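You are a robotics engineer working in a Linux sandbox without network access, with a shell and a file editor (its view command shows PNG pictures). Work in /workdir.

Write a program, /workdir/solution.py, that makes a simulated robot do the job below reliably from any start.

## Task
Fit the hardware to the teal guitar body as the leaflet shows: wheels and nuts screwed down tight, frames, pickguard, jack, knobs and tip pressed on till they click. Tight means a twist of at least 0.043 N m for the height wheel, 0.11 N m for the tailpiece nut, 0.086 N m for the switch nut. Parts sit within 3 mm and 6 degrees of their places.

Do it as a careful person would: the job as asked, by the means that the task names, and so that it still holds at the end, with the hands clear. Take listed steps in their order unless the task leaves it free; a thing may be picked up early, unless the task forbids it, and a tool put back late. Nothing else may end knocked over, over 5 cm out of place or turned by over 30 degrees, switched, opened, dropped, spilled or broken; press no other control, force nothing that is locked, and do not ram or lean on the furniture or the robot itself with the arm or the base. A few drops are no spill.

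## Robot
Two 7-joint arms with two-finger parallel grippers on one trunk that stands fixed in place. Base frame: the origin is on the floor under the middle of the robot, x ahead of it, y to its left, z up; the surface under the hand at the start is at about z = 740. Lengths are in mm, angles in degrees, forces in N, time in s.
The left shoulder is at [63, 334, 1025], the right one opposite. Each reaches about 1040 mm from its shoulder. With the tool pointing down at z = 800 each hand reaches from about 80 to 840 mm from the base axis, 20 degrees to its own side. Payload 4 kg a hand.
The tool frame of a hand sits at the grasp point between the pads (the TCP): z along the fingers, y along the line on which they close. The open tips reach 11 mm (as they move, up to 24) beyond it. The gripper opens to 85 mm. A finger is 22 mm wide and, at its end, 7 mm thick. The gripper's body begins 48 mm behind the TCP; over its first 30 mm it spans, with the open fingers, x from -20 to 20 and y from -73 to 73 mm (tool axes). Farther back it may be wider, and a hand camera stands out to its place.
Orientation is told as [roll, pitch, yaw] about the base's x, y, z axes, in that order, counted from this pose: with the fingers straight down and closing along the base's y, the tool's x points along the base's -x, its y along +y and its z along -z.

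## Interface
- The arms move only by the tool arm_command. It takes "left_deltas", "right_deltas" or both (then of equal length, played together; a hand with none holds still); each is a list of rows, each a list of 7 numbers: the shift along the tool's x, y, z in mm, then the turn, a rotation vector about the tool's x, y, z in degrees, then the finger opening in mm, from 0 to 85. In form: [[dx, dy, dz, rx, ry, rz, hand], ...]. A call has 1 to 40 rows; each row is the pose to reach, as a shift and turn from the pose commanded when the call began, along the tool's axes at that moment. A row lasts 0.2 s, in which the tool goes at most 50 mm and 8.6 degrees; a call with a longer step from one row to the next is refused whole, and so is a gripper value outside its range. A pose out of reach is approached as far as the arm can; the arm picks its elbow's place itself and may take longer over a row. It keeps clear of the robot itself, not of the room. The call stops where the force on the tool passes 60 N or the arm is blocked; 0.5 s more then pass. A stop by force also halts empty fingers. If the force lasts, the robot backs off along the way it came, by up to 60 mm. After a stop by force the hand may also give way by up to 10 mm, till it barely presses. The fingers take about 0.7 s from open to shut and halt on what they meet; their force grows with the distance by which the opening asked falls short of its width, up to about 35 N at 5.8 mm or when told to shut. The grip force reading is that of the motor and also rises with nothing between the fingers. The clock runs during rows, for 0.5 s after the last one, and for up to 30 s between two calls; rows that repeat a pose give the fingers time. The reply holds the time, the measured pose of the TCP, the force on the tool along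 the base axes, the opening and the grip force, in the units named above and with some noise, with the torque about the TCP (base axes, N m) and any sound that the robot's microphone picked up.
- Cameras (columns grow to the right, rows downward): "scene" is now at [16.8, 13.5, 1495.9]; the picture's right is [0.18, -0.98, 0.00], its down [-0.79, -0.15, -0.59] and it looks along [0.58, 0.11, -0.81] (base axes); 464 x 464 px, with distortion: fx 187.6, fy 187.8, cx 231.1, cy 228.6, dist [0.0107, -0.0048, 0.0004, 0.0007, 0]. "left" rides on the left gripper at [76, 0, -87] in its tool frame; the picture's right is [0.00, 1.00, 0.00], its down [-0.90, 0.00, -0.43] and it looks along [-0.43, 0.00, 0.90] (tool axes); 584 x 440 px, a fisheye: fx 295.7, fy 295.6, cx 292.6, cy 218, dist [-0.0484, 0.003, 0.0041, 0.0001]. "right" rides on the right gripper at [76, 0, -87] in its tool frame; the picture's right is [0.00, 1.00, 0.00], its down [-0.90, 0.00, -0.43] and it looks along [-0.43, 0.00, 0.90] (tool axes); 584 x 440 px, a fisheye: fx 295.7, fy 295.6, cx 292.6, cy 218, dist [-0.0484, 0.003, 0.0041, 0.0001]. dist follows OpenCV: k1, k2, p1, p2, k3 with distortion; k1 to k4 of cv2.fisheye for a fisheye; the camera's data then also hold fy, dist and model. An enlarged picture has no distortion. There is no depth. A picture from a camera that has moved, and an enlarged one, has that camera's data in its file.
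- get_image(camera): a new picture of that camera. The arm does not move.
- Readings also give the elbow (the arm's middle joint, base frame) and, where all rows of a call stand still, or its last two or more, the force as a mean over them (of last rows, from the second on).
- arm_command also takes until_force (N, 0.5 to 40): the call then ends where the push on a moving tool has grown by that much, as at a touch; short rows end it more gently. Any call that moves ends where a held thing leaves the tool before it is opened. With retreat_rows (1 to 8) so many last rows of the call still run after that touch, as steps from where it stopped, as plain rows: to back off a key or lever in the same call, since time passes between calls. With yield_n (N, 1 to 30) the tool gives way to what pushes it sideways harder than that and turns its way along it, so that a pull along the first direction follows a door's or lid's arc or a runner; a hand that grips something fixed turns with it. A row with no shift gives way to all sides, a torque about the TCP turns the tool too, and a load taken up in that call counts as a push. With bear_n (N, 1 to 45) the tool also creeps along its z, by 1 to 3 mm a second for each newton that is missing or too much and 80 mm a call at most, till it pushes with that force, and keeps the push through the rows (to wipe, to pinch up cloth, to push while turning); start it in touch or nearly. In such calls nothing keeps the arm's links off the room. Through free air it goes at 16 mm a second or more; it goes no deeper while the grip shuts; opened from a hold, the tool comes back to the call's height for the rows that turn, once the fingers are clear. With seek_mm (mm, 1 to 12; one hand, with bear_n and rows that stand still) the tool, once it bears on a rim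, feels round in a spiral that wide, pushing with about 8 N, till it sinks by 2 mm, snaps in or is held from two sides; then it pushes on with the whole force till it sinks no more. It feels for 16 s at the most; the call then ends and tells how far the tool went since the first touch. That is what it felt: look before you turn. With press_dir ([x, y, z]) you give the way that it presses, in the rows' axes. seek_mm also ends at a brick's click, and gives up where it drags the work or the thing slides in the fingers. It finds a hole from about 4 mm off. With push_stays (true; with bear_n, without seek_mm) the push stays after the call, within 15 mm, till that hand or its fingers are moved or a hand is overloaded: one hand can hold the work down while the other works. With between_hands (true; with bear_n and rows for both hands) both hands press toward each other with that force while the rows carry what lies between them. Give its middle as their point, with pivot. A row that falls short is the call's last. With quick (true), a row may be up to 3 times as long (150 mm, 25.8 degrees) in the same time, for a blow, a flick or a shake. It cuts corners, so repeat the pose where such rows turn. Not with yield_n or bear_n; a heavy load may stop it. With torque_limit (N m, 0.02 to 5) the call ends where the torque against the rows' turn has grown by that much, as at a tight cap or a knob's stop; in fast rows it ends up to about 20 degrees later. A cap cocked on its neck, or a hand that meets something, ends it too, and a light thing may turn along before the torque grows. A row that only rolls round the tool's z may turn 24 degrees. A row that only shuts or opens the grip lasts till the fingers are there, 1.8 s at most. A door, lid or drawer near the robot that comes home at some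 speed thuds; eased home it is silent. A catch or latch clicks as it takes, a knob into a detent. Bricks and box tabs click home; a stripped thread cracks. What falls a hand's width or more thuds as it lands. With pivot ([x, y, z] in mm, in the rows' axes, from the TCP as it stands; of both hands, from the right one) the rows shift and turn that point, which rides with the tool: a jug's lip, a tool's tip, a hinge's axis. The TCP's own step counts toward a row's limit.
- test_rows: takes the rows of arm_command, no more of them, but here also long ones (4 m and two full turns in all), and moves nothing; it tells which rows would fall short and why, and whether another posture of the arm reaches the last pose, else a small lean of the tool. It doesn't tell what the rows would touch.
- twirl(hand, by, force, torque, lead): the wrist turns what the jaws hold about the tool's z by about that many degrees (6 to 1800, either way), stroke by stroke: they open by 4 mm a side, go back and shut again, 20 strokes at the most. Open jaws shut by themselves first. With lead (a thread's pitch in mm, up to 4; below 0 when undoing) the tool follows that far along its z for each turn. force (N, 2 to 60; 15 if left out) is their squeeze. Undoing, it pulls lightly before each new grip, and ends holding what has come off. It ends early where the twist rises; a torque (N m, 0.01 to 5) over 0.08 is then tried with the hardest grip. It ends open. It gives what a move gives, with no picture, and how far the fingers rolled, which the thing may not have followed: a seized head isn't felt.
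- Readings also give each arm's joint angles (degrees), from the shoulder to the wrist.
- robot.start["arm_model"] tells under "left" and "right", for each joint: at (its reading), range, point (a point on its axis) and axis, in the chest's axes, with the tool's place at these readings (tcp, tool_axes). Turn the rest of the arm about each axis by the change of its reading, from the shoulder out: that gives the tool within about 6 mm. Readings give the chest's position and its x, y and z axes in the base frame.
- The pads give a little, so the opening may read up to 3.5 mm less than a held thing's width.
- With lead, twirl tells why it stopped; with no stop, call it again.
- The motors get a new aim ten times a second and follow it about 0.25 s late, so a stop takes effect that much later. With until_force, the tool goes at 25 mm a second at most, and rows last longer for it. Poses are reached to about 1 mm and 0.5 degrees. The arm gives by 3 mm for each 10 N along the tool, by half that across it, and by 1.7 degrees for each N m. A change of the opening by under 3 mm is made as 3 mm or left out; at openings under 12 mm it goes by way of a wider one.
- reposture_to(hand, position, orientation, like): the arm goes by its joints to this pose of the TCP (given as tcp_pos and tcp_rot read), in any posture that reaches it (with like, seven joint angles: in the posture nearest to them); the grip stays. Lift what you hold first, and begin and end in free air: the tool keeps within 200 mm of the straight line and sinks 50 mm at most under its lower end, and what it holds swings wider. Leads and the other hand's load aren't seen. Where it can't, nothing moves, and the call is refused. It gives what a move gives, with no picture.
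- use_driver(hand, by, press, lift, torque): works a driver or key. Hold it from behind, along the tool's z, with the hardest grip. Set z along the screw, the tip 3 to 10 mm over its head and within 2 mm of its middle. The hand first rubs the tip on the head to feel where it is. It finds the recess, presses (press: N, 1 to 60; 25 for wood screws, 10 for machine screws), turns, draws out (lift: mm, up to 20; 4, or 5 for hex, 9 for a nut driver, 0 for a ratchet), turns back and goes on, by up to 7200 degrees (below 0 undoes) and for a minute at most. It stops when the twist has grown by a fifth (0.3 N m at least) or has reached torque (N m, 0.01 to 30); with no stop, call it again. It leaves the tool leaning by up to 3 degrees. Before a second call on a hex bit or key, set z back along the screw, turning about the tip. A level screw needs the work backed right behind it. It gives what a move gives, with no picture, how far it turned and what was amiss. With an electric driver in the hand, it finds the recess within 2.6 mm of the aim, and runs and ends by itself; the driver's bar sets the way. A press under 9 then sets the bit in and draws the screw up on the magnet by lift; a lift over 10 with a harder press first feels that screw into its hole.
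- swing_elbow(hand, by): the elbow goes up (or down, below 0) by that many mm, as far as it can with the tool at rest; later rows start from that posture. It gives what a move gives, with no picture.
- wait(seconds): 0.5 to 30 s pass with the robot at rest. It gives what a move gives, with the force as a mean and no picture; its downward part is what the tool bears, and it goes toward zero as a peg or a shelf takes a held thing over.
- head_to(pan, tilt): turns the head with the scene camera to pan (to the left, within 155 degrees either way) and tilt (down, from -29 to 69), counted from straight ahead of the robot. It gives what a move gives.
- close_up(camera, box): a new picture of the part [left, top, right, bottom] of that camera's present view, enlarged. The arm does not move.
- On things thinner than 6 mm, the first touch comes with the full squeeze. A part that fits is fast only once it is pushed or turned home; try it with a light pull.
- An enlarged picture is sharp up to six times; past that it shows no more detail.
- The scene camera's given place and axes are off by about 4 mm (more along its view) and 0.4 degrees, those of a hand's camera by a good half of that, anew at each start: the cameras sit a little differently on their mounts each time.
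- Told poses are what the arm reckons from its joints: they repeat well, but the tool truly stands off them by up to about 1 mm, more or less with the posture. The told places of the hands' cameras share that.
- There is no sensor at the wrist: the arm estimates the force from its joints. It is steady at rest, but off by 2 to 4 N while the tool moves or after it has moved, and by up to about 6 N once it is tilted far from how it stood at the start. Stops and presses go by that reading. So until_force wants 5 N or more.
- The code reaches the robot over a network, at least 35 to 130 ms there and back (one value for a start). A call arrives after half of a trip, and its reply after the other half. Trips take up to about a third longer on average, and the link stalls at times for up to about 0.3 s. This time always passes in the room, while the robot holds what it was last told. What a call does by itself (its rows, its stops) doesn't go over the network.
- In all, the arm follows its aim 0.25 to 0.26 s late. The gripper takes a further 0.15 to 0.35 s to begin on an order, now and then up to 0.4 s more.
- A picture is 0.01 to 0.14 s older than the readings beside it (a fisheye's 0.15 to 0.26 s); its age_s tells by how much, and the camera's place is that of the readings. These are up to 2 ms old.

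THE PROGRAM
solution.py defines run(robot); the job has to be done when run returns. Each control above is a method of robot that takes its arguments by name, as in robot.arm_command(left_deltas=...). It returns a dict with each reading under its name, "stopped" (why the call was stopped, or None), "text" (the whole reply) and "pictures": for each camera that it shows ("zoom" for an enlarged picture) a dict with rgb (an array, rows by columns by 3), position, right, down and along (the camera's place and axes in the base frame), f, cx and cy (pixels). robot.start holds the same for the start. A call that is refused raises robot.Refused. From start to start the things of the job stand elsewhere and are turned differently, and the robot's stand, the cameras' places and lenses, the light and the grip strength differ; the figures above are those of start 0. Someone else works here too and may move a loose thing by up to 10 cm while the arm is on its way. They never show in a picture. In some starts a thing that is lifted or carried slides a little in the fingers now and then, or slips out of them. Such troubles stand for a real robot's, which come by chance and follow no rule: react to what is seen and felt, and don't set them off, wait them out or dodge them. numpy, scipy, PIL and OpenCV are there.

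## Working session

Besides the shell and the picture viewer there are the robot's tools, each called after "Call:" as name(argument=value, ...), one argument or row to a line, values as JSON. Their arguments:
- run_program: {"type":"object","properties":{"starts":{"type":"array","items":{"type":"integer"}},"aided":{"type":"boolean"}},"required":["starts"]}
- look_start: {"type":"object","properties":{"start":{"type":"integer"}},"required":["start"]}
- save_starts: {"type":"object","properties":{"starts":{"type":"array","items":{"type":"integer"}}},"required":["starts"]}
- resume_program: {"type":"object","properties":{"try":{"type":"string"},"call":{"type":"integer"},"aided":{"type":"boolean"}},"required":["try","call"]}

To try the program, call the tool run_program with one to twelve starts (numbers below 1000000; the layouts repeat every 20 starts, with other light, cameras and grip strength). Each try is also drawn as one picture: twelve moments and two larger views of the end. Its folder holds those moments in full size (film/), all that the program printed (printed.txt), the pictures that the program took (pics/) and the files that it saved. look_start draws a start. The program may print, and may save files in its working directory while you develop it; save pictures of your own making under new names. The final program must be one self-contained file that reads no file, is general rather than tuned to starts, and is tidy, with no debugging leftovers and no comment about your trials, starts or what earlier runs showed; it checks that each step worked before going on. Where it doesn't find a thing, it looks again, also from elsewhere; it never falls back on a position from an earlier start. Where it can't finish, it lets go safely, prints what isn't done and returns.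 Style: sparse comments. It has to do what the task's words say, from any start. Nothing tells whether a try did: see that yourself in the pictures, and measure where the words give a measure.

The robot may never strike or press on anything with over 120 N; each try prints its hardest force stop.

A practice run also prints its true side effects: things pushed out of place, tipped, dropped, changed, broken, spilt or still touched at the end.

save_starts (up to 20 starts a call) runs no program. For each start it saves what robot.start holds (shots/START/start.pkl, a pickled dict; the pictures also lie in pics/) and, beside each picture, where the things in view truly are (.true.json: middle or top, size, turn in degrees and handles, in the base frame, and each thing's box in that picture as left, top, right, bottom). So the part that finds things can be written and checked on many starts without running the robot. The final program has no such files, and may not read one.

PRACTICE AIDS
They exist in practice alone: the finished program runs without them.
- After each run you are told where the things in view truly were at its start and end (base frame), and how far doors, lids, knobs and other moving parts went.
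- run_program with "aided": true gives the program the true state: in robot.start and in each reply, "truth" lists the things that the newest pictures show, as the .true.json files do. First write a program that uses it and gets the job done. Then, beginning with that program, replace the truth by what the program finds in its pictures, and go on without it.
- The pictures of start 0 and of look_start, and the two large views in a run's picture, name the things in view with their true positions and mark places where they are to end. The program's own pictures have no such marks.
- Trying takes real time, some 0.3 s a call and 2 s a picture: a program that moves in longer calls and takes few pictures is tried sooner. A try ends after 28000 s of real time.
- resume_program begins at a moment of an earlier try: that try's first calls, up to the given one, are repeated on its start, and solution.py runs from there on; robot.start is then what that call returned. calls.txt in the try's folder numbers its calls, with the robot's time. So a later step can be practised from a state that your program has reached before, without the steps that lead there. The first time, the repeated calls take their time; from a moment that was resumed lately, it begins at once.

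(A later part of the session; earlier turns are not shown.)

```bash
cd /workdir/dev && cat p5_job.py
```

```text
# ---------------------------------------------------------------- looking

class Looker:
    """Moves the hands about the bench and finds out what is where."""

    def __init__(self, robot):
        self.robot, self.bench, self.heard = robot, Bench(), []
        self.arms = [Arm(robot, side, self.heard) for side in ("right", "left")]
        self.shifts = itertools.cycle([(0, 0), (40, 30), (-40, -50), (50, -40), (-30, 60)])

    def travel(self, arm, goal, opening=None):
        for other in self.arms:
            if other is not arm and goal is not arm.home:
                self.park(other)
        frames = self.bench.way(arm, goal, opening or 0)
        arm.follow(frames + [goal], opening)

    def park(self, arm):
        if norm(arm.frame[:3, 3] - arm.home[:3, 3]) > 30:
            self.travel(arm, arm.home)
        if arm.tangled():
            arm.untangle()

    def overlook(self, middle, height, arms=None):
        options = [(*self.bench.vantage(arm, middle, height), arm) for arm in arms or self.arms]
        _, hand, arm = min(options, key=lambda option: option[0] + norm(option[2].frame[:3, 3] - middle) / 30)
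        if hand is not None:
            self.travel(arm, hand, None if arm.load else 85)
            return arm

    def head_plan(self, middle, half, grain):
        lens = self.robot.get_image(camera="scene")["pictures"]["scene"]
        picture = enlarge(self.robot, "scene", lens, told_camera(lens), patch(middle, half))
        return Plan(picture, told_camera(picture), middle, half, grain)

    def find_body(self):
        for pan, tilt in ((0, 54), (25, 50), (-25, 50)):
            self.robot.head_to(pan=pan, tilt=tilt)
            plan = self.head_plan(np.array([*540 * heading(pan + 6), TABLE + BODY_HEIGHT]), (330, 430), 1.25)
            teal = np.float32((plan.tone[..., 1] < -0.25) & plan.valid)[::4, ::4] - 0.25
            guesses = []
            for yaw in range(0, 360, 5):
                stamp = np.zeros((105, 105), np.float32)
                cv2.fillPoly(stamp, [np.int32(carry(pose(yaw=yaw), at_height(OUTLINE, 0))[:, 1::-1] / 5 + 52.5)], 1)
                cover = cv2.filter2D(teal, -1, stamp, borderType=cv2.BORDER_CONSTANT) / stamp.sum()
                guesses.append((cover.max(), pose(plan.spot(4 * np.argwhere(cover == cover.max())[0]), yaw)))
            cover, guess = best_of(guesses)
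            shape = self.bench.shape().rim(OUTLINE, -1.5)
            score, guess = plan.scan(shape, swung(guess, range(-10, 11)), 30, 2.5)[0]
            if cover > 0.35 and score > 0.3:
                self.bench.body = fit([(plan, shape)], guess, [5, 5, 0, 0, 0, 3], (4, 2, 2))[0]
                return
        raise Setback("the guitar body was not found")

    def find_leaflet(self):
        behind = raised(self.bench.body, -BODY_HEIGHT) @ pose([250, 0, 0])
        plan = self.head_plan(carry(behind, [50, 0, 130]), (330, 400), 1.5)
        shape = leaflet_shape()
        frames = [behind @ pose([*shift, 0], yaw) for shift in grid((-60, -20, 20, 60), range(-120, 121, 40))
                  for yaw in range(-21, 22, 2)]
        guess = plan.scan(shape, frames, 24, 4.5)[0][1]
        self.bench.leaflet = fit([(plan, shape)], guess, [9, 9, 0, 0, 0, 3], (6, 4, 3, 2))[0]

    def overlook_body(self, arm):
        bench, shape = self.bench, self.bench.shape().rim(OUTLINE, -1.5)
        if self.overlook(bench.body[:3, 3], 270, [arm]):
            plan = arm.look(bench.body[:3, 3], 330, 0.9, zoom=False)
            score, guess = plan.scan(shape, swung(bench.body, range(-30, 31)), 105, 2.7)[0]
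            if score > 0.35:
                bench.body = fit([(plan, shape)], guess, [5, 5, 0, 0, 0, 3], (3, 2, 1.5, 1.5))[0]
                return
        raise Setback("the guitar body was lost from sight")

    def sight_site(self, arm, site):
        """Measures the body afresh; gives its frame as told by the site's own edges."""
        bench, shape, at = self.bench, self.bench.shape(), np.array([*site.at, 0])
        level = pose([*carry(bench.body, at)[:2], TABLE + BODY_HEIGHT], yaw_of(bench.body))
        blockers = [(arm.load.kind.shape, arm.frame @ arm.load.frame)] if arm.load else []
        plan = arm.look(level[:3, 3] + 5 * UP, 90, 0.2, blockers=blockers)
        score, guess = best_of((score - 0.03 * abs(yaw), frame) for yaw in (0, -1, 1)
                               for score, frame in plan.scan(shape, [level @ pose(yaw=yaw) @ pose(-at)], 6, 0.6))
        if score < 0.42:
            self.overlook_body(arm)
            raise Setback("the body was not where it had been seen")
        bench.body = fit([(plan, shape)], guess, [3, 3, 0.3, 0.05, 0.05, 0.5], about=at)[0]
        slack = [1, 1, 0, 0, 0, 0.5 * bool(site.kind.period)]
        return fit([(plan, bench.marks(site))], bench.body, slack, (1, 0.6, 0.4, 0.3), about=at)[0]

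    def examine(self, arm, guess):
        """Takes a close look at a supposed part; gives the part that lies there, or None."""
        bench, kind, middle = self.bench, guess.kind, guess.middle()
        rivals = [(other, other.rests[0]) for other in KINDS if not (other is kind or other.period or kind.period)]
        rivals += [(kind, rest) for rest in kind.rests if kind in bench.upset]
        distance, floor = norm(carry(arm.frame, arm.mount[:3, 3]) - middle), bench.floor(middle)
        plan = arm.look(middle, max(kind.radius, RING.radius) + 14, max(kind.grain, distance / 1800))
        yaw = np.degrees(np.arctan2(guess.frame[1, 0], guess.frame[0, 0]))
        sways = np.arange(-3, 4) * 60 / kind.radius if kind.period or guess.tilt() else [0]
        options = [(kind, [frame @ pose(-middle) @ guess.frame for frame in swung(pose(middle), sways)])]
        for rival, rest in rivals:
            spot = plan.spot(plan.cell(middle), floor + Part(rival, rest).middle()[2])
            options.append((rival, rival.turns(pose([*spot[:2], floor], yaw), rest, 1.2)))
        found = [(0, None)]
        for n, (rival, frames) in enumerate(options):
            score, frame = plan.scan(rival.shape, frames, 8, 0.5 + rival.radius / 150)[0]
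            part = Part(rival, frame)
            if score > rival.match - 0.05 * bool(part.tilt()) and rival.tint(*part.tone(plan)):
                found.append((score + 0.02 * (n == 0 and guess in bench.loose), part))
        part = best_of(found)[1]
        if part:
            slack = [3, 3, 0.1, 0, 0, 3 * bool(kind.period or part.tilt())]
            shift, support = fit([(plan, Shape().join(part.kind.shape, part.frame))], pose(), slack, about=part.middle())
            part.frame, part.paleness = shift @ part.frame, np.dot(part.tone(plan), [1, 0, 3])
            return part if support > 0.2 else None

    def missing(self):
        seen = [part.kind for part in self.bench.loose + self.bench.mounted() + [arm.load for arm in self.arms] if part]
        return [kind for kind in KINDS if seen.count(kind) < sum(site.kind is kind for site in STEPS)]

    def hints(self, plan, kind, tiles):
        """Yields (score, part) for the likeliest places of a kind in a wide view."""
        bench, upset = self.bench, kind in self.bench.upset
        for tile, rest in itertools.product(tiles, kind.rests if upset else kind.rests[:1]):
            floors = [bench.floor(tile + shift) for shift in grid((-50, 0, 50), (-50, 0, 50))]
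            for level in (TABLE, TABLE + BODY_HEIGHT)[:1 + upset]:
                if any(abs(floor - level) < 9 for floor in floors):
                    for score, frame in plan.scan(kind.outline, kind.turns(pose([*tile, level]), rest, 3.8), 50, 1.6):
                        middle = Part(kind, frame).middle()
                        rise = bench.floor(middle) - level
                        if abs(rise) < 9 and not bench.screens(middle, plan.eye):
                            yield score, Part(kind, raised(frame, rise))

    def scout(self, arm, middle, half, least):
        """Looks a stretch of the bench over for the parts that are still missing."""
        bench = self.bench
        plan = arm.look(middle, np.add(half, 90), 0.8, zoom=False)
        plan.blockers = []
        tiles = middle[:2] + grid(*(np.arange(50 - size, size, 100) for size in half))
        for kind in sorted(self.missing(), key=lambda kind: -kind.radius):
            refuted = []
            for score, hint in sorted(self.hints(plan, kind, tiles), key=lambda hint: -hint[0]):
                if score < least or kind not in self.missing() or len(refuted) > (4 if kind in bench.upset else 1):
                    break
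                if not bench.taken(hint.middle()) and not any(other.covers(hint.middle()) for other in refuted):
                    if not self.accept(self.examine(arm, hint)):
                        refuted.append(hint)

    def accept(self, part):
        if part and part.kind in self.missing() and not self.bench.taken(part.middle()):
            self.bench.add(part)
            return True
        return False

    def seek(self, part):
        """Looks for a part round the place where it last was."""
        middle = np.array([*part.middle()[:2], TABLE])
        arm = part.kind in self.missing() and self.overlook(middle, 300)
        if arm:
            self.scout(arm, middle, (150, 150), 0.33)

    def sweep(self, least):
        shift = next(self.shifts)
        for x, y in ((-85, -400), (215, -400), (215, 0), (-85, 0), (-85, 400), (215, 400)):
            middle = carry(self.bench.mat, [x + shift[0], y + shift[1], -BODY_HEIGHT])
            arm = self.missing() and self.overlook(middle, 380)
            if arm:
                self.scout(arm, middle, (150, 200), least)

    def survey(self):
        bench = self.bench
        for arm in self.arms[::-1]:
            self.park(arm)
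        self.find_body()
        self.find_leaflet()
        for arm in self.arms[::-1]:
            for x, y in ((0, 330), (-60, 260), (0, 100), (80, 380)):
                if self.overlook(carry(bench.body, [x, y * arm.sign, 0]), 280, [arm]) and arm.calibrate():
                    break
        self.overlook_body(self.arms[0])
        bench.mat = bench.body
        self.sweep(0.5)
        self.sweep(0.33)


# ---------------------------------------------------------------- the job

ATTEMPTS = 12
NUDGES = [(0, 0), (-0.5, 0), (0.5, 0), (-0.2, 0.5), (-0.2, -0.5), (-1, 0), (1, 0), (0.4, 0.6), (0.4, -0.6),
          (-0.8, 0.6), (-0.8, -0.6), (-1.6, 0), (1.6, 0), (0, 1.2), (0, -1.2)]


class Fitter(Looker):
    def choose(self, site):
        """The arm and the loose part that suit a site best."""
        for search in (False, True):
            if search:
                self.sweep(0.33)
            parts = [part for part in self.bench.loose if part.kind is site.kind]
            if site.kind is PICKUP:  # the cream one comes first
                parts = [] if PICKUP in self.missing() else [max(parts, key=lambda part: part.paleness)]
            options = [(self.bench.grasp(arm, part, site)[0] + norm(arm.frame[:3, 3] - part.middle()) / 150, arm, part)
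                       for part in parts for arm in self.arms]
            for cost, arm, part in cheapest_first(options):
                if cost < np.inf:
                    return arm, part
        raise Setback(f"no hand can get at the {site.kind.name}" if parts else f"the {site.kind.name} was not found")

    def pick(self, arm, part, site):
        bench, kind = self.bench, part.kind
        _, hold, width = bench.grasp(arm, part, site)
        part.tried.append(part.frame @ hold)
        self.travel(arm, part.frame @ hold @ pose(APPROACH * UP), width + GAPE)
        found = self.examine(arm, part)
        if not (found and found.kind is kind and norm(found.middle() - part.middle()) < 6
                and angle_between(found.frame, part.frame) < 12):
            bench.loose.remove(part)
            self.accept(found)
            arm.lost = part
            raise Setback(f"the {kind.name} was not where it had been seen")
        part.frame = found.frame
        hand = part.frame @ hold
        arm.move(hand @ pose([0, 0, 26]), step=25)
        if arm.feel(hand, 9, 4) and arm.frame[2, 3] > hand[2, 3] + 2:
            raise Setback(f"the fingers met something beside the {kind.name}")
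        arm.fingers(0)
        if abs(arm.width - width) > 4:
            arm.fingers(width + GAPE)
            raise Setback(f"the fingers did not close on the {kind.name}")
        bench.loose.remove(part)
        held = inverse(arm.frame) @ part.frame
        held[1, 3] = inverse(hold)[1, 3]
        arm.load, arm.span = Part(kind, held), width
        arm.load.ready = not part.tilt()
        arm.move(raised(arm.aim, 12), step=12)

    def sight_load(self, arm):
        """Measures how the part sits in the fingers, where it may have slid or swung."""
        kind, hand = arm.load.kind, arm.frame
        shape, middle = Shape().join(kind.shape, arm.load.frame), arm.load.middle()
        plan = arm.look(carry(hand, middle), kind.radius + 14, kind.grain)
        pads, hand = np.array([0, 0, 3 - tip_depth(arm.span)]), arm.frame
        pitches = np.arange(-8, 9) * (3 if kind.period else 5)
        slides = [hand @ pose(pads + z * UP, axes=turn([0, pitch, 0])) @ pose(-pads)
                  for z in np.arange(-9, 5, 1.5) for pitch in pitches]
        steady, slid = (plan.scan(shape, frames, reach, 0.5)[0] for frames, reach in (([hand], 1.5), (slides, 6)))
        if slid[0] > steady[0] + 0.05:
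            frame = fit([(plan, shape)], slid[1], [3, 1, 3, 0.3, 5, 1], about=middle)[0]
        else:
            frame = fit([(plan, shape)], steady[1], [2, 1, 0.2, 0.3, 0.5, 1], about=middle)[0]
        arm.load.frame = inverse(hand) @ frame @ arm.load.frame

    def release(self, arm):
        load, arm.load = arm.load, None
        arm.fingers(arm.span + 7)
        return Part(load.kind, arm.frame @ load.frame)

    def upright_arm(self, site, preferred):
        """An arm that reaches a site with its fingers straight down."""
        place = carry(self.bench.body, [*site.at, 0])[:2]
        return min(self.arms, key=lambda arm: max(norm(place - arm.shoulder[:2]), 695) - (arm is preferred))

    def lay(self, arm, frame):
        hand = frame @ inverse(arm.load.frame)
        self.travel(arm, raised(hand, 30))
        arm.move(raised(hand, 12), step=15)
        arm.feel(raised(hand, -6), 6, 1.2)
        kind = self.release(arm).kind
        self.bench.add(Part(kind, frame))
        self.bench.upset.add(kind)
        arm.move(arm.aim @ pose([0, 0, 40]), step=20)

    def lodgings(self, arm, taker):
        """Yields frames at which the load can be set down in reach of the taker, upright and near ones first."""
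        bench, kind = self.bench, arm.load.kind
        load = Part(kind, arm.frame @ arm.load.frame)
        spots = sorted(bench.free_spots(kind.radius), key=lambda spot: norm(spot - load.middle()) / 4 + sum(
            max(0, abs(norm(spot[:2] - other.shoulder[:2]) - 500) - 150) for other in (arm, taker)))
        for tilt in kind.tilts[:kind.tilts.index(load.tilt()) + 1]:
            rest, twins = kind.rest(tilt), swung(arm.load.frame, range(0, 360, kind.period or 15))
            arm.load.frame = min(twins, key=lambda held: tilt_of(rest @ inverse(held)))
            for spot in spots[::1 + len(spots) // 200]:
                frames = [frame @ rest for frame in swung(pose(spot), range(0, 360, 15))]
                yield from bench.settings(arm, arm.load, arm.span, frames, drop=kind.stand)[::2]

    def set_down(self, arm, site):
        """Leaves the load where a hand can take it better."""
        taker = self.upright_arm(site, arm)
        for frame in self.lodgings(arm, taker):
            part = Part(site.kind, frame)
            if self.bench.grasp(taker, part, site)[0] < (DETOUR if part.tilt() else 10):
                return self.lay(arm, frame)
        raise Setback(f"there is no room to set the {site.kind.name} down")

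    def insert(self, arm, site):
        """Slides the load into its place and lets go."""
        bench, hover = self.bench, max(site.entry + 20, 38)
        spot = inverse(bench.body) @ bench.seatings(arm, arm.load, arm.span, site)[0]

        def hand(body, height, nudge=(0, 0)):
            frame = body @ raised(spot, height - site.caught) @ inverse(arm.load.frame)
            return pose(turn([0, 0, yaw_of(frame)]) @ [*nudge, 0]) @ frame

        self.travel(arm, bench.peek(arm, hand(bench.body, hover), site))
        body = self.sight_site(arm, site)
        arm.move(hand(body, hover), step=25)
        self.sight_load(arm)
        self.heard.clear()
        for nudge in NUDGES:
            arm.move(hand(body, site.entry + 4, nudge), step=15)
            arm.feel(hand(body, site.caught - 5, nudge), 7, 1.4)
            height = (inverse(body) @ arm.frame @ arm.load.frame)[2, 3]
            if height < site.caught + min(2.5, (site.entry - site.caught) / 2):
                bench.placed = Part(self.release(arm).kind, spot)
                return
            arm.move(raised(arm.aim, site.entry + 5 - height), step=10)
        arm.load.ready = bool(site.kind.stand)  # a thin part is hard to pick up again
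        raise Setback(f"the {site.kind.name} did not slide into its place")

    def press(self, arm, site):
        """Presses a part home from above with the fingertips."""
        kind, body = site.kind, self.bench.body
        yaw = yaw_of(inverse(body) @ arm.aim)
        yaw = site.yaw + 180 * round((yaw - site.yaw) / 180) if kind.period else yaw
        touch = body @ pose([*site.at, site.caught + kind.height + tip_depth(kind.thumbs)], yaw)
        push = np.array([*-0.3 * arm.outward(touch[:3, 3]), -1])  # a pressing arm gives outward as well as up
        over = pose(-5 * push) @ touch
        arm.move(raised(arm.aim, over[2, 3] + 3 - arm.aim[2, 3]), step=12)
        arm.move(over, kind.thumbs)
        for force in (30, 40):
            arm.feel(pose(33 * push) @ touch, force, 1.5)
            arm.move(over, step=10)
            if self.heard[-1:] in (["snap"], ["click"]):
                return
        raise Setback(f"the {kind.name} did not click")

    def screw(self, arm, site):
        """Turns a wheel or nut down stroke by stroke, till it resists with more than the twist asked."""
        kind = site.kind
        axis = self.bench.body @ pose([*site.at, site.seat + kind.grip + 0.3 + tip_depth(kind.width)])
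        if kind is NUT:  # the tailpiece's bar leaves room only for short strokes with the fingers' edges
            holds, angles = swung(pose([6.5 * np.sign(site.at[0]), 0, 0]), (0, 180)), np.linspace(25, -25, 3)
        else:
            holds, angles = swung(pose(), range(0, 360, 15)), np.linspace(105, -105, 10)
        hold = min(holds, key=lambda hold: arm.strain(axis @ hold))
        wide, shut = kind.width + 7, kind.width - site.squeeze

        def hand(angle):
            return axis @ pose(yaw=angle) @ hold

        def wind(path, openings, **options):
            if arm.send([hand(angle) for angle in path], openings, touching=True, **options):
                arm.fingers(wide)
                raise Setback(f"the hand met something while turning the {kind.name}")

        def resistance(angle):
            wind(angle - np.array([0, 4, 7, 10]), 0)
            gripped = arm.twist(axis[:3, 3])
            arm.fingers(wide)
            return gripped - arm.twist(axis[:3, 3])

        above = raised(hand(angles[1]), 24)
        clear = raised(arm.aim, above[2, 3] - arm.aim[2, 3])
        arm.follow(between(arm.aim, clear, 12) + arm.route(clear, above, 12) + [above], wide)
        if arm.feel(hand(angles[1]), 9, 4):
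            raise Setback(f"the fingers met something beside the {kind.name}")
        wind(angles[[0, 0]], wide, quick=True)
        cycle, grips = [*angles, *angles[::-1]], [shut] * len(angles) + [wide] * len(angles)
        lead, placed = site.pitch * np.ptp(angles) / 360, self.bench.placed
        strokes, twists = round((placed.frame[2, 3] - site.seat) / lead), []
        for _ in range(10):
            while strokes > 0:
                count = min(strokes, 40 // len(cycle))
                wind(cycle * count, grips * count, quick=True)
                strokes, twists = strokes - count, []
                placed.frame[2, 3] = max(site.seat, placed.frame[2, 3] - count * lead)
            # The twist that the fingers keep up depends on how they lie on the facets.
            twists = twists[-4:] + [resistance(angles[0] - 10 * k) for k in range(4)]
            if len(twists) == 8 and np.mean(twists) > 0.06 and sorted(twists)[-2] > site.twist + 0.02:
                return
            wind(angles[0] - np.array([20, 0]), wide, quick=True)
            strokes = 0 if np.mean(twists[-4:]) > 0.04 else int(220 / np.ptp(angles))
        raise Setback(f"the {kind.name} did not get tight")

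    def visit(self, arm, site):
        over = self.bench.body @ site.frame(85)
        self.travel(arm, min(swung(over, (0, 180)), key=arm.effort), max(40, site.kind.width + 7))
        self.sight_site(arm, site)

    def sees_placed(self, arm):
        bench, kind = self.bench, self.bench.placed.kind
        part = Part(kind, bench.body @ bench.placed.frame)
        plan = arm.look(part.middle(), kind.radius + 14, kind.grain,
                        blockers=[(bench.shape().block(MAT, -40, 0), bench.body)])
        return plan.scan(kind.shape, [part.frame], 2, 0.5 + kind.radius / 150)[0][0] > 0.5

    def deliver(self, site):
        for _ in range(6):
            arm = next((arm for arm in self.arms if arm.load), None)
            if not arm:
                arm, part = self.choose(site)
                self.pick(arm, part, site)
            if arm.load.ready and self.bench.seatings(arm, arm.load, arm.span, site):
                self.insert(arm, site)
                return arm
            self.set_down(arm, site)
        raise Setback(f"the {site.kind.name} cannot be held the way that its place needs")

    def resume(self, site):
        """Goes back to a part that was left unfastened, and makes sure that it is still there."""
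        bench, part = self.bench, Part(site.kind, self.bench.body @ self.bench.placed.frame)
        arm = self.upright_arm(site, min(self.arms, key=lambda arm: norm(arm.frame[:3, 3] - part.middle())))
        self.visit(arm, site)
        if not self.sees_placed(arm):
            bench.placed, arm.lost = None, part
            raise Setback(f"the {site.kind.name} has left its place")
        return arm

    def fasten(self, arm, site):
        bench, kind = self.bench, site.kind
        if (site.clicks or site.pitch) and self.upright_arm(site, arm) is not arm:
            arm = self.upright_arm(site, arm)
            self.visit(arm, site)
        if site.clicks:
            self.press(arm, site)
        if site.pitch:
            self.screw(arm, site)
        bench.placed.frame[2, 3] = site.seat
        arm.move(raised(arm.aim, bench.body[2, 3] + 85 - arm.aim[2, 3]), max(arm.opening, kind.width + 7), step=20)
        if not self.sees_placed(arm):
            raise Setback(f"the {kind.name} is not seen in its place")
        bench.fitted, bench.placed = bench.mounted(), None

    def recover(self):
        for arm in self.arms:
            if arm.frame[2, 3] < self.bench.floor(arm.frame[:3, 3]) + 70:
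                arm.move(raised(arm.aim, 40), step=15)
            if arm.lost:
                part, arm.lost = arm.lost, None
                self.seek(part)
            if arm.tangled() and not arm.load:
                self.park(arm)

    def complete(self, site):
        for _ in range(ATTEMPTS):
            try:
                self.recover()
                return self.fasten(self.resume(site) if self.bench.placed else self.deliver(site), site)
            except (Setback, self.robot.Refused) as setback:
                trouble = setback
                self.bench.upset.add(site.kind)
        raise trouble

    def work(self):
        self.survey()
        for site in STEPS:
            self.complete(site)

    def unload(self, arm):
        """Sets down what a hand still holds, if need be right below it."""
        if arm.load:
            for frame in self.lodgings(arm, arm):
                return self.lay(arm, frame)
            arm.feel(raised(arm.aim, TABLE - arm.aim[2, 3]), 6, 3)
            self.release(arm)


def run(robot):
    fitter = Fitter(robot)
    tidying = [functools.partial(action, arm) for action in (fitter.unload, fitter.park) for arm in fitter.arms]
    for stage in (fitter.work, *tidying):
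        try:
            stage()
        except (Setback, robot.Refused) as setback:
            print(f"Stopped: {setback}.")
    left = [site.kind.name for site in STEPS[len(fitter.bench.fitted):]]
    print(f"Not fitted: {', '.join(left)}." if left else "All the hardware is fitted.")
```

```bash
cd /workdir/dev && cat rec.py hook.py mk.sh x5.py vw.py sm.py ev.sh rg.sh ed.py
```

```text
import pickle, time, os
np.set_printoptions(suppress=True,linewidth=200,precision=2)
LOG=open('log.txt','w',buffering=1)
def log(*a): print(*a,file=LOG)
TRUTH={}; NEW=[]
class Spy:
    def __init__(s,robot): s._r=robot; s.start=robot.start; s.Refused=robot.Refused; s.n=0; s._see(robot.start)
    def _see(s,r):
        if r.get('truth'):
            NEW[:]=r['truth']
            for t in r['truth']:
                if 'centre' in t: TRUTH[t['name'],tuple(t['centre'])]=(s.n,t)
    def __getattr__(s,name):
        def call(**kw):
            s.n+=1
            r=getattr(s._r,name)(**kw); s._see(r)
            k=kw.get('hand') or ('left' if 'left_deltas' in kw else 'right' if 'right_deltas' in kw else getattr(s,'__dict__').get('k','left')); s.k=k
            if k+'_tcp_pos' in r:
                extra=[l.split('; the commanded')[0].replace('the force on the tool changed by as much as was asked','TOUCH') for l in r['text'].split('\n') if not l.startswith(('t:','left_','right_','chest','head')) and 'joints allow' not in l]
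                opts={a:(f'{len(b)}r w{b[-1][6]:.0f}' if a.endswith('deltas') else b) for a,b in kw.items() if a!='hand'}
                log(f"  #{s.n} {r['t']} {k[0]}",name if name!='arm_command' else '',*[f'{b}' if a.endswith('deltas') else f'{a}={b}' for a,b in opts.items()],'>',*r[k+'_tcp_pos'],'|',*r[k+'_tcp_rot'],'F',*r[k+'_wrist_force'],'Mz',r[k+'_moment'][2],'w',r[k+'_gripper_width'],r[k+'_grip_force'],'q7',r[k+'_joint angles'][6],'ez',round(r[k+'_elbow'][2]),*extra)
            return r
        return call
def pack(p):
    return {**p,'rgb':cv2.imencode('.png',p['rgb'])[1]}
exec(open('/workdir/dev/dbg.py').read())
import traceback, copyreg
IMS=[]; LOOKS=[]; CUR={}; DEPTH=[0]
SH={id(k.shape):k.name for k in KINDS[::-1]}
def rel(f): return f'{f[:3,3]} {turn_of(f)}'
def flush_look():
    if CUR.get('plan') is not None:
        txt=f"{CUR['n']} {CUR['tag']} "+' '.join(f'{n[:3]}{n[-2:]}:{s:.2f}' for n,s in sorted(CUR['scores'],key=lambda x:-x[1])[:2])
        IMS.append(draw(CUR['plan'],CUR['items'][-1:] if CUR['tag']!='scout' else [(p.kind.shape,p.frame) for p in JOB.bench.loose],300,txt)); k=(len(IMS)-1)//24
        sheet(IMS[k*24:],6,f'sheet{k}.jpg')
        if CUR['tag']!='scout': log('  LOOK',txt,*CUR['notes'])
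        LOOKS.append({a:b for a,b in CUR.items() if a not in('plan','items')}); pickle.dump(LOOKS,open('looks.pkl','wb'))
    CUR.clear()
_init=Plan.__init__
def init(self,picture,camera,middle,half,grain,blockers=()):
    flush_look(); _init(self,picture,camera,middle,half,grain,blockers)
    tag=[f.name for f in traceback.extract_stack() if f.name not in('look','init','head_plan','w')][-1]
    arm=min(JOB.arms,key=lambda a:norm(a.frame[:3,3]-camera[:3,3]))
    CUR.update(plan=self,n=JOB.robot.n,tag=tag,scores=[],items=[],notes=[],pic={**picture,'rgb':cv2.imencode('.jpg',picture['rgb'],[1,97])[1]},args=(camera,middle,half,grain),hand=arm.frame,width=arm.width,body=JOB.bench.body,fits=[],load=arm.load and (arm.load.kind.name,arm.load.frame),fitted=[(p.kind.name,p.frame) for p in JOB.bench.mounted()])
Plan.__init__=init
_scan=Plan.scan
def scan(self,shape,frames,*a,**k):
    r=_scan(self,shape,frames,*a,**k)
    if CUR.get('plan') is self and CUR['tag']!='scout':
        if r[0][0]>=max([s for _,s in CUR['scores']],default=0): CUR['items'].append((shape,r[0][1]))
        CUR['scores'].append((SH.get(id(shape),'other'),r[0][0]))
    return r
Plan.scan=scan
_fit=fit
def fit(sights,frame,*a,**k):
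    r=_fit(sights,frame,*a,**k)
    if CUR.get('plan') is sights[-1][0]:
        CUR['items'].append((sights[-1][1],r[0])); CUR['fits'].append((SH.get(id(sights[-1][1]),'other'),r[0])); CUR['notes']=[f'fit {r[1]:.2f}',rel(r[0])]
        if CUR['tag']=='examine': CUR['notes'][1:]=[]
    return r
fit.__name__='fit'
def show(x):
    if isinstance(x,Arm): return x.side
    if isinstance(x,Site): return f'{x.kind.name}@{tuple(map(float,x.at))}'
    if isinstance(x,Part): return f'{x.kind.name}{x.frame[:3,3].round(1)}'+(f'/{x.tilt()}/{np.degrees(np.arctan2(x.frame[1,0],x.frame[0,0])):.0f}' if x.tilt() else '')
    if isinstance(x,np.ndarray) and x.shape==(4,4): return rel(x)
    if isinstance(x,tuple): return ' '.join(map(show,x))
    return str(x)
def trace(cls,name):
    if not hasattr(cls,name): return
    f=getattr(cls,name)
    def w(self,*a,**k):
        if name=='complete': save(self)
        if name not in QUIET: flush_look(); log('>',name,*map(show,a),f'[{time.time()-T0:.0f}s]')
        try: r=f(self,*a,**k)
        except Exception as e:
            flush_look()
            if not getattr(e,'told',0): log('!!',name,repr(e)); e.told=1
            raise
        if name=='examine' and r: CUR['notes'].append(f"tone {np.array(r.tone(CUR['plan']))}"); CUR['fits'].append((r.kind.name,r.frame))
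        flush_look()
        if name=='sight_load' and a[0].load: log('  HELD',rel(a[0].load.frame))
        if name=='examine': log('  EXAM',show(a[1]),'->',show(r))
        if name=='sight_site' and r is not None: log('  LOCAL',rel(inverse(self.bench.body@a[1].frame(0))@r@a[1].frame(0)))
        if name=='sight_site' and r is not None: SITE[:]=r,a[1]
        if name=='release': SITE.clear()
        if name=='release': log('  FOOT',rel(inverse(self.bench.body)@r.frame))
        if name=='fasten':
            B=self.bench.body; log('  TRUTH',[(t['name'],carry(inverse(B),t['centre']).round(1).tolist(),[round(z-787,1) for z in t['foot_top_z']],t['tilt'],t['yaw']) for t in NEW if t['name'] in NAMES and norm(carry(inverse(B),t['centre'])[:2]-a[1].at)<12])
        return r
    setattr(cls,name,w)
_tw=Arm.twist
def twist(self,p):
    r=_tw(self,p)
    if self.opening>20: log('  TWIST',round(getattr(self,'last',0)-r,3))
    self.last=r; return r
Arm.twist=twist
_feel=Arm.feel
def foot(a): return (inverse(JOB.bench.body)@a.frame@a.load.frame)[:3,3]
def feel(self,*a):
    r=_feel(self,*a)
    if self.load and SITE:
        f=(inverse(SITE[0])@self.frame@self.load.frame)[:3,3]-[*SITE[1].at,0]; log('  FELT',SITE[1].kind.name.replace(' ','_'),self.side,*(turn([0,0,-yaw_of(inverse(SITE[0])@self.frame)])@f).round(2),round(f[2]-SITE[1].caught,1))
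    return r
Arm.feel=feel
SITE=[]
QUIET=('examine','sight_load','sight_site','release','fasten','sees_placed')
for n in 'complete survey sweep scout seek pick set_down insert lay press screw resume visit'.split()+list(QUIET): trace(Fitter,n)
class Pk(pickle.Pickler):
    def persistent_id(s,o):
        if isinstance(o,Kind): return ('kind',o.name)
        if isinstance(o,Part): return ('part',o.kind.name,o.frame.tolist())
class Upk(pickle.Unpickler):
    def persistent_load(s,p):
        k=[k for k in KINDS if k.name==p[1]][0]
        return k if p[0]=='kind' else Part(k,np.array(p[2]))
def save(job):
    Pk(open(f'state{job.robot.n}.pkl','wb')).dump((job.bench.__dict__,[{k:v for k,v in a.__dict__.items() if k!='robot'} for a in job.arms]))
def restore(job,fn):
    b,arms=Upk(open(fn,'rb')).load(); job.bench=Bench(); job.bench.__dict__.update(b); job.arms=[]
    for d in arms: a=Arm.__new__(Arm); a.__dict__.update(d); a.robot=job.robot; job.arms.append(a)
def run(robot):
    global JOB,T0
    T0=time.time(); robot=Spy(robot)
    try:
        if robot.start['t']>0:
            JOB=Fitter.__new__(Fitter); JOB.robot=robot; restore(JOB,STATE); robot.n=int(STATE.split('state')[-1][:-4])
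        else: JOB=Fitter(robot)
        MAIN(JOB); log('END OK')
    except Exception: log(traceback.format_exc()); print('FAILED')
    flush_look(); save(JOB); log('real',time.time()-T0,'fitted',len(JOB.bench.fitted),'missing',[k.name for k in JOB.missing()])
ATTEMPTS=8; ONLY=range(99)
def MAIN(job):
    job.survey()
    for i,site in enumerate(STEPS):
        if i not in ONLY: continue
        try: job.complete(site)
        except Exception as e:
            log('SKIPPED',show(site),traceback.format_exc(limit=-2)); print('SKIPPED',show(site),e); put_away(job)
    put_away(job)
def put_away(job):
    job.bench.fitted,job.bench.placed=job.bench.mounted(),None
    for f in (job.unload,job.park):
        for a in job.arms: f(a)
#!/bin/sh
# mk.sh [extra python line ...] : dev build
cd /workdir/dev; cat p1_vision.py p2_models.py p3_arm.py p4_bench.py p5_job.py rec.py hook.py > ../solution.py
for l in "$@"; do printf '%s\n' "$l" >> ../solution.py; done
(cd /tmp && python3 /workdir/solution.py)
def topple(job,site):
    b,kind=job.bench,site.kind
    if kind is PICKUP:
        g=Kind.grasps; Kind.grasps=lambda s,stand:[x for x in s.rescues(90) if x[0]<10]
    arm,part=job.choose(site)
    try: job.pick(arm,part,site)
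    finally:
        if kind is PICKUP: Kind.grasps=g
    rest=kind.rest(90) if kind is PICKUP else pose(axes=turn([0,58,0])@arm.load.frame[:3,:3])
    if kind is not PICKUP:
        h=rest@inverse(arm.load.frame); rest=raised(rest,2-min(lowest(h,hand_boxes(0,30)),carry(rest,kind.skin)[:,2].min()))
    for spot in sorted((s for s in b.free_spots(kind.radius+12) if s[2]<741),key=lambda s:abs(norm(s[:2]-arm.shoulder[:2])-540)):
        fs=b.settings(arm,arm.load,arm.span,[f@rest for f in swung(pose(spot),range(0,360,10))])
        if fs: break
    log('TOPPLE',kind.name,rel(fs[0])); h=fs[0]@inverse(arm.load.frame)
    job.travel(arm,raised(h,30)); arm.feel(h,8,3); arm.lost=job.release(arm); arm.fingers(min(85,arm.span+25)); arm.move(raised(arm.aim@pose([0,0,30]),40)); b.upset.add(kind)
def MAIN(job):
    job.survey()
    for i in (13,19,11,6,14,4):
        site=STEPS[i]
        try: topple(job,site)
        except Exception: log('TOPPLE FAILED',traceback.format_exc(limit=-2)); job.bench.upset.add(site.kind)
        try:
            if i==4: job.insert=job.fasten=lambda *a:0
            job.complete(site)
        except Exception as e: log('SKIPPED',show(site),traceback.format_exc(limit=-3)); print('SKIPPED',show(site),e); put_away(job)
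    put_away(job)
# vw.py size run:n[,n..] ... : redraw logged looks
for f in ('p1_vision','p2_models','p3_arm','p4_bench','dbg'): exec(open('/workdir/dev/'+f+'.py').read())
K={k.name:k for k in KINDS}
def looks(r): return {c['n']:c for c in pickle.load(open(f'/workdir/runs/{r}/looks.pkl','rb'))}
def plan_of(c): return Plan(un(c['pic']),*c['args'],[(gripper_shape(c['width']),c['hand'])])
def shape_of(c):
    b=Bench(); b.fitted=[Part(K[n],f) for n,f in c['fitted']]; return b.shape()
if __name__=='__main__':
    ims=[]; size=int(sys.argv[1])
    for a in sys.argv[2:]:
        r,ns=a.split(':'); L=looks(r)
        for n in ns.split(','):
            c=L[abs(int(n))]; it=[(K[k].shape if k in K else shape_of(c),f) for k,f in c['fits'][-1:]]
            if c['tag']=='sight_load': it=[(K[c['load'][0]].shape,c['fits'][-1][1]@c['load'][1])]
            if c['tag']=='inspect': it=[]
            if not it and c['tag']=='sight_site': it=[(shape_of(c),c['body'])]
            ims.append(draw(plan_of(c),it if int(n)>0 else [],size,f"{r} {n} {c['tag']}"))
    sheet(ims,min(len(ims),1800//size))
# sm.py run.. : one line per step
import sys,re,glob
for r in sys.argv[1:]:
  for d in sorted(glob.glob(f'/workdir/runs/{r}*' if '_' not in r else f'/workdir/runs/{r}')):
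    print('==',d.split('/')[-1]); out=[]; n=0
    for l in open(d+'/log.txt'):
        w=l.split()
        if l.startswith('  #'): n=w[0][1:]
        if l.startswith('> complete'): out.append([f"{n}:"+l[11:].split('@')[0].split()[-1]])
        elif not out: continue
        elif l.startswith('  TWIST'): out[-1].append(f'{float(w[1])*100:.0f}')
        elif l.startswith('  FELT'): out[-1].append('.')
        elif l.startswith('  FOOT'): out[-1].append('z%.1f'%float(re.findall(r'-?\d+\.\d*',l)[2]))
        elif l.startswith('!!'): out[-1].append('!'+w[1]+'#'+n)
        elif l.startswith('> ') and w[1] in('set_down','seek','sweep','resume'): out[-1].append(w[1].upper())
        elif ' sees_placed ' in l and 'LOOK' in l: out[-1].append('i'+l.split(':')[1][2:4])
        for h in re.findall('snap|pop|crack|thud',l if l.startswith('  #') else ''): out and out[-1].append(h)
    print(' | '.join(' '.join(o).replace('. ','.') for o in out))
#!/bin/sh
# ev.sh RUN_startN pattern : event lines of one step (from its '> complete' on)
awk -v p="$2" '/^> complete|^TOPPLE/{on=($0~p)} on' /workdir/runs/$1/log.txt | grep -E '^(!!|TOPPLE|> (pick|lay|set_down|insert|seek|sweep))|EXAM.*-> [a-z]|FOOT|snap|thud|LOOK.*examine.*fit' | sed -E 's/  */ /g; s/\[[0-9]+s\]//; s/@\([^)]*\)//; s/\.[0-9]+ / /g3; s/Setback//' | cut -c1-130
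#!/bin/sh
# rg.sh run from to [width] : all log lines between two calls (max 70 lines)
awk -v a=$2 -v b=$3 '/^  #/{n=substr($1,2)+0} (n>=a&&n<=b&&!/wait seconds/&&!/EXAM/)' /workdir/runs/$1/log.txt | sed 's/  */ /g;s/stopped in row/row/;s/(left hand): //;s/(right hand): //;s/until_force/uf/;s/ Mz.* w / w /;s/q7.*ez [0-9]*//;s/\[ /[/g;s/quick=True/Q/' | cut -c1-${4:-140} | head -70
def sub(fn,*pairs):
    s=open('/workdir/dev/'+fn).read()
    for a,b in zip(pairs[::2],pairs[1::2]):
        assert s.count(a)==1,(s.count(a),a)
        s=s.replace(a,b)
    open('/workdir/dev/'+fn,'w').write(s)
def cut(fn,a,b,new):
    s=open('/workdir/dev/'+fn).read(); i=s.index(a); j=s.index(b,i+1) if b else len(s)
    open('/workdir/dev/'+fn,'w').write(s[:i]+new+s[j:])
```

```bash
cd /workdir/dev && ./ev.sh 027_start112 jack | head -40; grep -n "LOOK" ../runs/027_start112/log.txt | awk '$3>=185 && $3<=250' | cut -c1-150
```

```text
TOPPLE jack [ 563.61 -299.56 746.65] [ 11 -49 108.43]
 FOOT [ 65.14 -431.85 -39.91] [ 11 -49 108.32]
> seek jack[ 563.7 -299.5 747. ]/63.5/124 
 LOOK 191 examine jacck:0.51 jacck:0.51 fit 0 tone [-0 0 0.27]
 EXAM jack[ 565. -303.7 746.1]/63.5/-24 -> jack[ 563.2 -304. 746.1]/63.5/-19
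> pick right jack[ 563.2 -304. 746.1]/63.5/-19 jack 
 LOOK 194 examine jacck:0.52 jacck:0.52 fit 0 tone [-0 0 0.24]
 EXAM jack[ 563.2 -304. 746.1]/63.5/-19 -> jack[ 562.6 -303 746.1]/63.5/-18
> set_down right jack 
> lay right [ 443.61 -191.56 740. ] [ 0. 0. 90.] 
 FOOT [ -54.94 -323.82 -46.79] [ 0 0 90.05]
> pick left jack[ 443.6 -191.6 740. ] jack 
 LOOK 207 examine jacck:0.64 jacck:0.64 fit 0 tone [-0 0 0 ]
 EXAM jack[ 443.6 -191.6 740. ] -> jack[ 442 -190 740. ]
> insert left jack 
 FOOT [ 75.01 127.6 -3.51] [ 0 -0 135.01]
!! press ('the jack did not click')
!! resume ('the jack has left its place')
> seek jack[573. 260.2 782. ] 
 LOOK 235 examine knoob:0.64 swiip:0.58 fit 0 tone [-1 -0 0.09]
 EXAM jack[570.4 256.4 808.9]/180/0 -> jack[566. 255 787. ]
> pick left jack[566. 255.5 787. ] jack 
 LOOK 238 examine knoob:0.53 jacck:0.51 fit 0 tone [-0 0 0 ]
 EXAM jack[566. 255.5 787. ] -> jack[579.7 260 803.5]/116/-71
!! pick ('the jack was not where it had been seen')
> seek jack[566. 255.5 787. ] 
> pick left jack[579.7 260.4 803.5]/116/-71 jack 
 LOOK 241 examine knoob:0.57 heiel:0.52 fit 0 tone [-0 -0 0 ]
 EXAM jack[579.7 260.4 803.5]/116/-71 -> jack[566 255 787. ]
!! pick ('the jack was not where it had been seen')
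> seek jack[579.7 260.4 803.5]/116/-71 
> pick left jack[566.5 255.8 787. ] jack 
 LOOK 244 examine knoob:0.48 taiut:0.48 fit 0 tone [-0 0. 0 ]
 EXAM jack[566.5 255.8 787. ] -> jack[578 262 803.5]/116/-59
!! pick ('the jack was not where it had been seen')
> seek jack[566.5 255.8 787. ] 
> pick left jack[578.9 262.4 803.5]/116/-59 jack 
 LOOK 247 examine knoob:0.62 taiut:0.57 fit 0 tone [-0 0 0.09]
 EXAM jack[578.9 262.4 803.5]/116/-59 -> tailpiece nut[563 253 787. ]
!! pick ('the jack was not where it had been seen')
278:  LOOK 191 examine jacck:0.51 jacck:0.51 fit 0.53 tone [-0.33  0.34  0.27]
283:  LOOK 194 examine jacck:0.52 jacck:0.52 fit 0.50 tone [-0.31  0.32  0.24]
301:  LOOK 207 examine jacck:0.64 jacck:0.64 fit 0.67 tone [-0.18  0.2   0.1 ]
310:  LOOK 214 sight_site other:0.75 other:0.75 fit 0.65 [498.18 132.09 786.99] [ 0.   -0.    0.09]
314:  LOOK 217 sight_load other:0.79 other:0.73 fit 0.77 [572.15 259.27 861.36] [  -4.09   -1.44 -134.65]
334:  LOOK 230 sight_site other:0.47 other:0.45 fit 0.22 [497.69 131.85 787.  ] [ 0.   -0.    0.44]
336:  LOOK 231 sees_placed jacck:0.39
342:  LOOK 235 examine knoob:0.64 swiip:0.58 fit 0.38 tone [-1.06 -0.04  0.09]
347:  LOOK 238 examine knoob:0.53 jacck:0.51 fit 0.52 tone [-0.27  0.02  0.1 ]
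354:  LOOK 241 examine knoob:0.57 heiel:0.52 fit 0.40 tone [-0.97 -0.03  0.1 ]
361:  LOOK 244 examine knoob:0.48 taiut:0.48 fit 0.42 tone [-0.32  0.    0.1 ]
368:  LOOK 247 examine knoob:0.62 taiut:0.57 fit 0.41 tone [-0.49  0.05  0.09]
```

```bash
cd /workdir/dev && python3 vw.py 400 027_start112:191,-191,194,-194,207,-217,-231,-238 && ./rg.sh 027_start112 217 230 170
```

```text
 #218 363.1 l 4r w0 > 573.8 261.0 834.3 | -0.2 3.2 -135.1 F 0.7 0.6 -1.1 w 15.6 36.7 
 #219 365.9 l 11r w0 uf=7 > 574.1 260.8 826.5 | -0.2 3.2 -135.1 F 0.0 1.7 -0.7 w 15.6 36.4  row 11 TOUCH
 FELT jack left 0.28 0.3 -3.51 1.5
 #220 367.1 l 2r w23 > 574.1 260.8 826.5 | -0.2 3.2 -135.1 F 0.1 1.6 -1.2 w 22.8 0.0 
 FOOT [75.01 127.6 -3.51] [0.11 -0.04 135.01]
> press left jack@(75.0, 128.0) [393s]
 #221 368.1 l 2r w23 > 573.8 260.9 835.1 | -0.2 3.2 -135.1 F 0.2 1.4 -2.1 w 22.8 0.1 
 #222 369.1 l 2r w0 > 575.2 260.0 832.8 | 0.1 0.1 -135.1 F -0.6 0.9 -0.3 w 0.0 29.8 
 #223 373.2 l 27r w0 uf=30 > 573.4 260.4 830.9 | 0.6 0.3 -135.1 F -1.4 1.6 1.3 w 0.0 30.0  row 17 TOUCH
 #224 374.3 l 2r w0 > 574.6 261.0 832.0 | -0.5 -0.1 -135.1 F -1.4 0.9 -1.2 w 0.0 29.4 
 #225 379.2 l 27r w0 uf=40 > 574.6 261.0 830.9 | 0.5 0.2 -134.9 F -1.4 0.7 0.5 w 0.0 29.6  row 21 TOUCH
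 #226 380.2 l 2r w0 > 574.1 260.5 831.7 | -0.9 -0.5 -134.9 F -1.4 1.3 -0.2 w 0.0 29.7 
!! press Setback('the jack did not click')
 #227 381.9 l 4r w0 > 574.6 260.6 871.9 | -0.8 -0.4 -134.9 F -0.8 2.4 0.1 w 0.0 29.4 
> resume jack@(75.0, 128.0) [412s]
> visit left jack@(75.0, 128.0) [412s]
 #228 384.9 l 9r w40 > 573.5 259.9 871.9 | -0.2 -0.3 -179.9 F 0.6 2.0 -1.5 w 40.0 0.0 
 LOOK 230 sight_site other:0.47 other:0.45 fit 0.22 [497.69 131.85 787. ] [0. -0. 0.44]
 LOCAL [-0.13 0.14 0. ] [-0. -0. -0.]
 LOOK 231 sees_placed jacck:0.39
!! resume Setback('the jack has left its place')
> seek jack[573. 260.2 782. ] [417s]
```

View /workdir/pics/t.png

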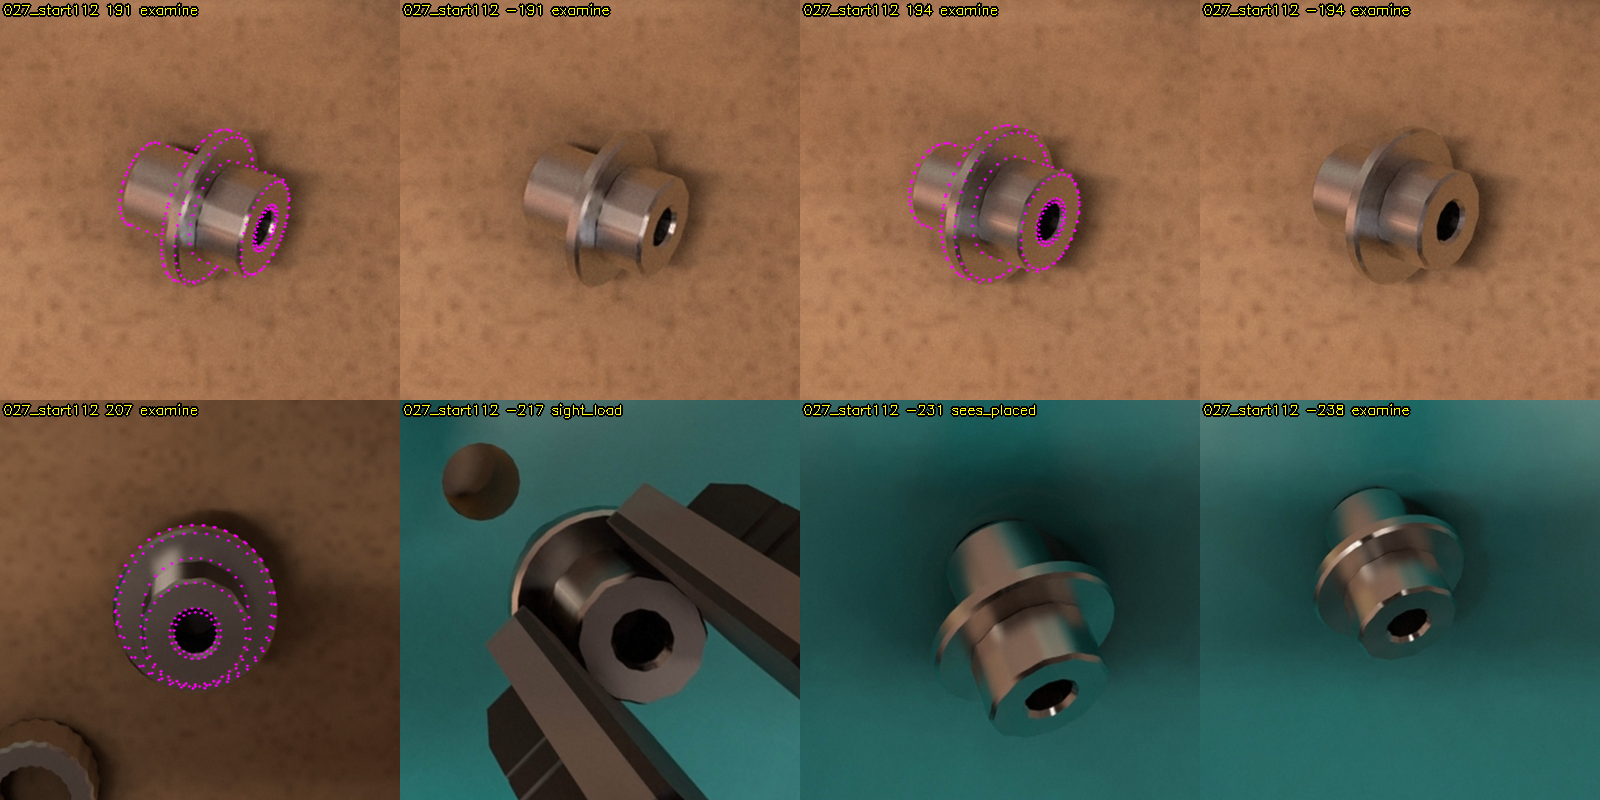

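```bash
cd /workdir/runs && for d in 02[1-7]_*; do [ -f $d/log.txt ] && awk -v d=$d '/^> (insert|press) .*jack/{on=1} /^> (complete|pick|seek)/{on=0} on&&/FELT|snap|click|!!/{s=$0; if(s~/FELT/) printf "%s ", $4","$5","$6; else if(s~/snap/) printf "SNAP "; else printf "!! "} END{print d}' $d/log.txt; done | grep -v '^02' | cut -c1-220
```

```text
!! !! !! 021_start0
!! !! !! 021_start15
!! !! !! 021_start2
!! !! !! 021_start9
127.92,-5.47], 127.87,-5.46], 128.34,-5.57], !! 127.86,-5.28], 128.04,-5.41], 128.11,-5.52], !! 128.11,-5.55], 127.81,-5.41], 128.03,-5.41], !! -48.61],, 022_start2
0.97,0.54,-6.85 SNAP 023_start11
0.15,0.43,-1.62 -0.23,0.25,-1.06 0.43,-0.33,-1.26 -0.14,0.46,-5.91 SNAP !! !! !! !! 023_start13
0.09,-0.21,-0.53 -0.2,0.67,-0.03 0.81,-0.18,-0.93 -0.01,0.45,-0.21 -0.51,0.15,-0.03 -1.11,-0.65,-0.03 1.55,0.07,-4.13 SNAP 023_start14
-0.05,0.01,-4.42 !! !! !! !! !! !! 023_start21
0.49,-0.01,-5.88 SNAP 023_start3
-0.09,-0.27,-4.17 SNAP 023_start4
0.1,0.54,-5.17 SNAP 023_start6
!! 023_start8
0.45,-0.54,-4.01 !! !! 027_start111
0.28,0.3,-3.51 !! !! 027_start112
!! -0.69,0.37,-4.37 !! !! 027_start4
```

```bash
cd /workdir/runs && for s in 110 117 8; do echo == $s; awk '/^TOPPLE/{on=($0~/jack/)} on' 027_start$s/log.txt | grep -E "LOOK.*examine|EXAM|^> pick" | sed -E 's/  */ /g; s/\[[0-9]+s\]//; s/@\([^)]*\)//' | cut -c1-110 | awk '/LOOK/{l=$0;next} /^> pick/{p="PICK";next} {if(p||$0!~/None/) print p, l, $0; p=""}' | sed 's/EXAM.*->/->/;s/LOOK//;s/examine//' | head -8; done
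```

```text
== 110
   199  jacck:0.58 swiip:0.53 fit 0.53 tone [-0.31 0.3 0.23]  -> jack[ 597. -373.2 746.1]/63.5/-180
PICK   202  jacck:0.44 jacck:0.44  -> None
   206  jacck:0.57 swiip:0.55 fit 0.47 tone [-0.34 0.29 0.22]  -> jack[ 596.8 -373.4 746.1]/63.5/-179
PICK   209  swiip:0.44 jacck:0.44  -> None
   213  jacck:0.61 jacck:0.60 fit 0.90 tone [-1.38 0.28 0.18]  -> jack[ 459.1 -223.8 756.5]/116/4
PICK   216  swing:0.16 knoob:0.13  -> None
   220  jacck:0.47 jacck:0.43 fit 0.51 tone [-0.46 -0.68 0. ]  -> jack[ 554.4 -150.4 793.1]/63.5/180
PICK   223  jacck:0.25 jacck:0.25  -> None
== 117
   194  jacck:0.55 jacck:0.55 fit 0.42 tone [-0.33 0.29 0.22]  -> jack[ 585.2 -415.1 746.1]/63.5/-161
PICK   197  jacck:0.41 jacck:0.41  -> None
   201  jacck:0.54 jacck:0.53 fit 0.43 tone [-0.32 0.29 0.2 ]  -> jack[ 585.4 -415.3 746.1]/63.5/-160
PICK   204  jacck:0.39 jacck:0.39  -> None
   208  jacck:0.52 swiip:0.50 fit 0.39 tone [-0.32 0.29 0.22]  -> jack[ 584.9 -415.6 746.1]/63.5/-163
PICK   211  jacck:0.39 jacck:0.38  -> None
   215  jacck:0.55 jacck:0.54 fit 0.41 tone [-0.32 0.29 0.21]  -> jack[ 585.4 -415.3 746.1]/63.5/-161
PICK   218  jacck:0.41 jacck:0.41  -> None
== 8
   195  jacck:0.55 swiip:0.43 fit 0.39 tone [-0.29 0.26 0.25]  -> jack[ 584. -448.4 746.1]/63.5/-173
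PICK   198  jacck:0.36 jacck:0.36  -> None
   202  jacck:0.52 swiip:0.44 fit 0.39 tone [-0.29 0.25 0.24]  -> jack[ 583.5 -448.4 746.1]/63.5/-174
PICK   205  jacck:0.37 jacck:0.37  -> None
   209  jacck:0.52 swiip:0.44 fit 0.40 tone [-0.3 0.25 0.24]  -> jack[ 583.3 -448.6 746.1]/63.5/-175
PICK   212  jacck:0.38 jacck:0.38  -> None
   216  jacck:0.52 swiip:0.43 fit 0.39 tone [-0.28 0.26 0.25]  -> jack[ 583.7 -448.3 746.1]/63.5/-174
PICK   219  jacck:0.38 jacck:0.38  -> None
```

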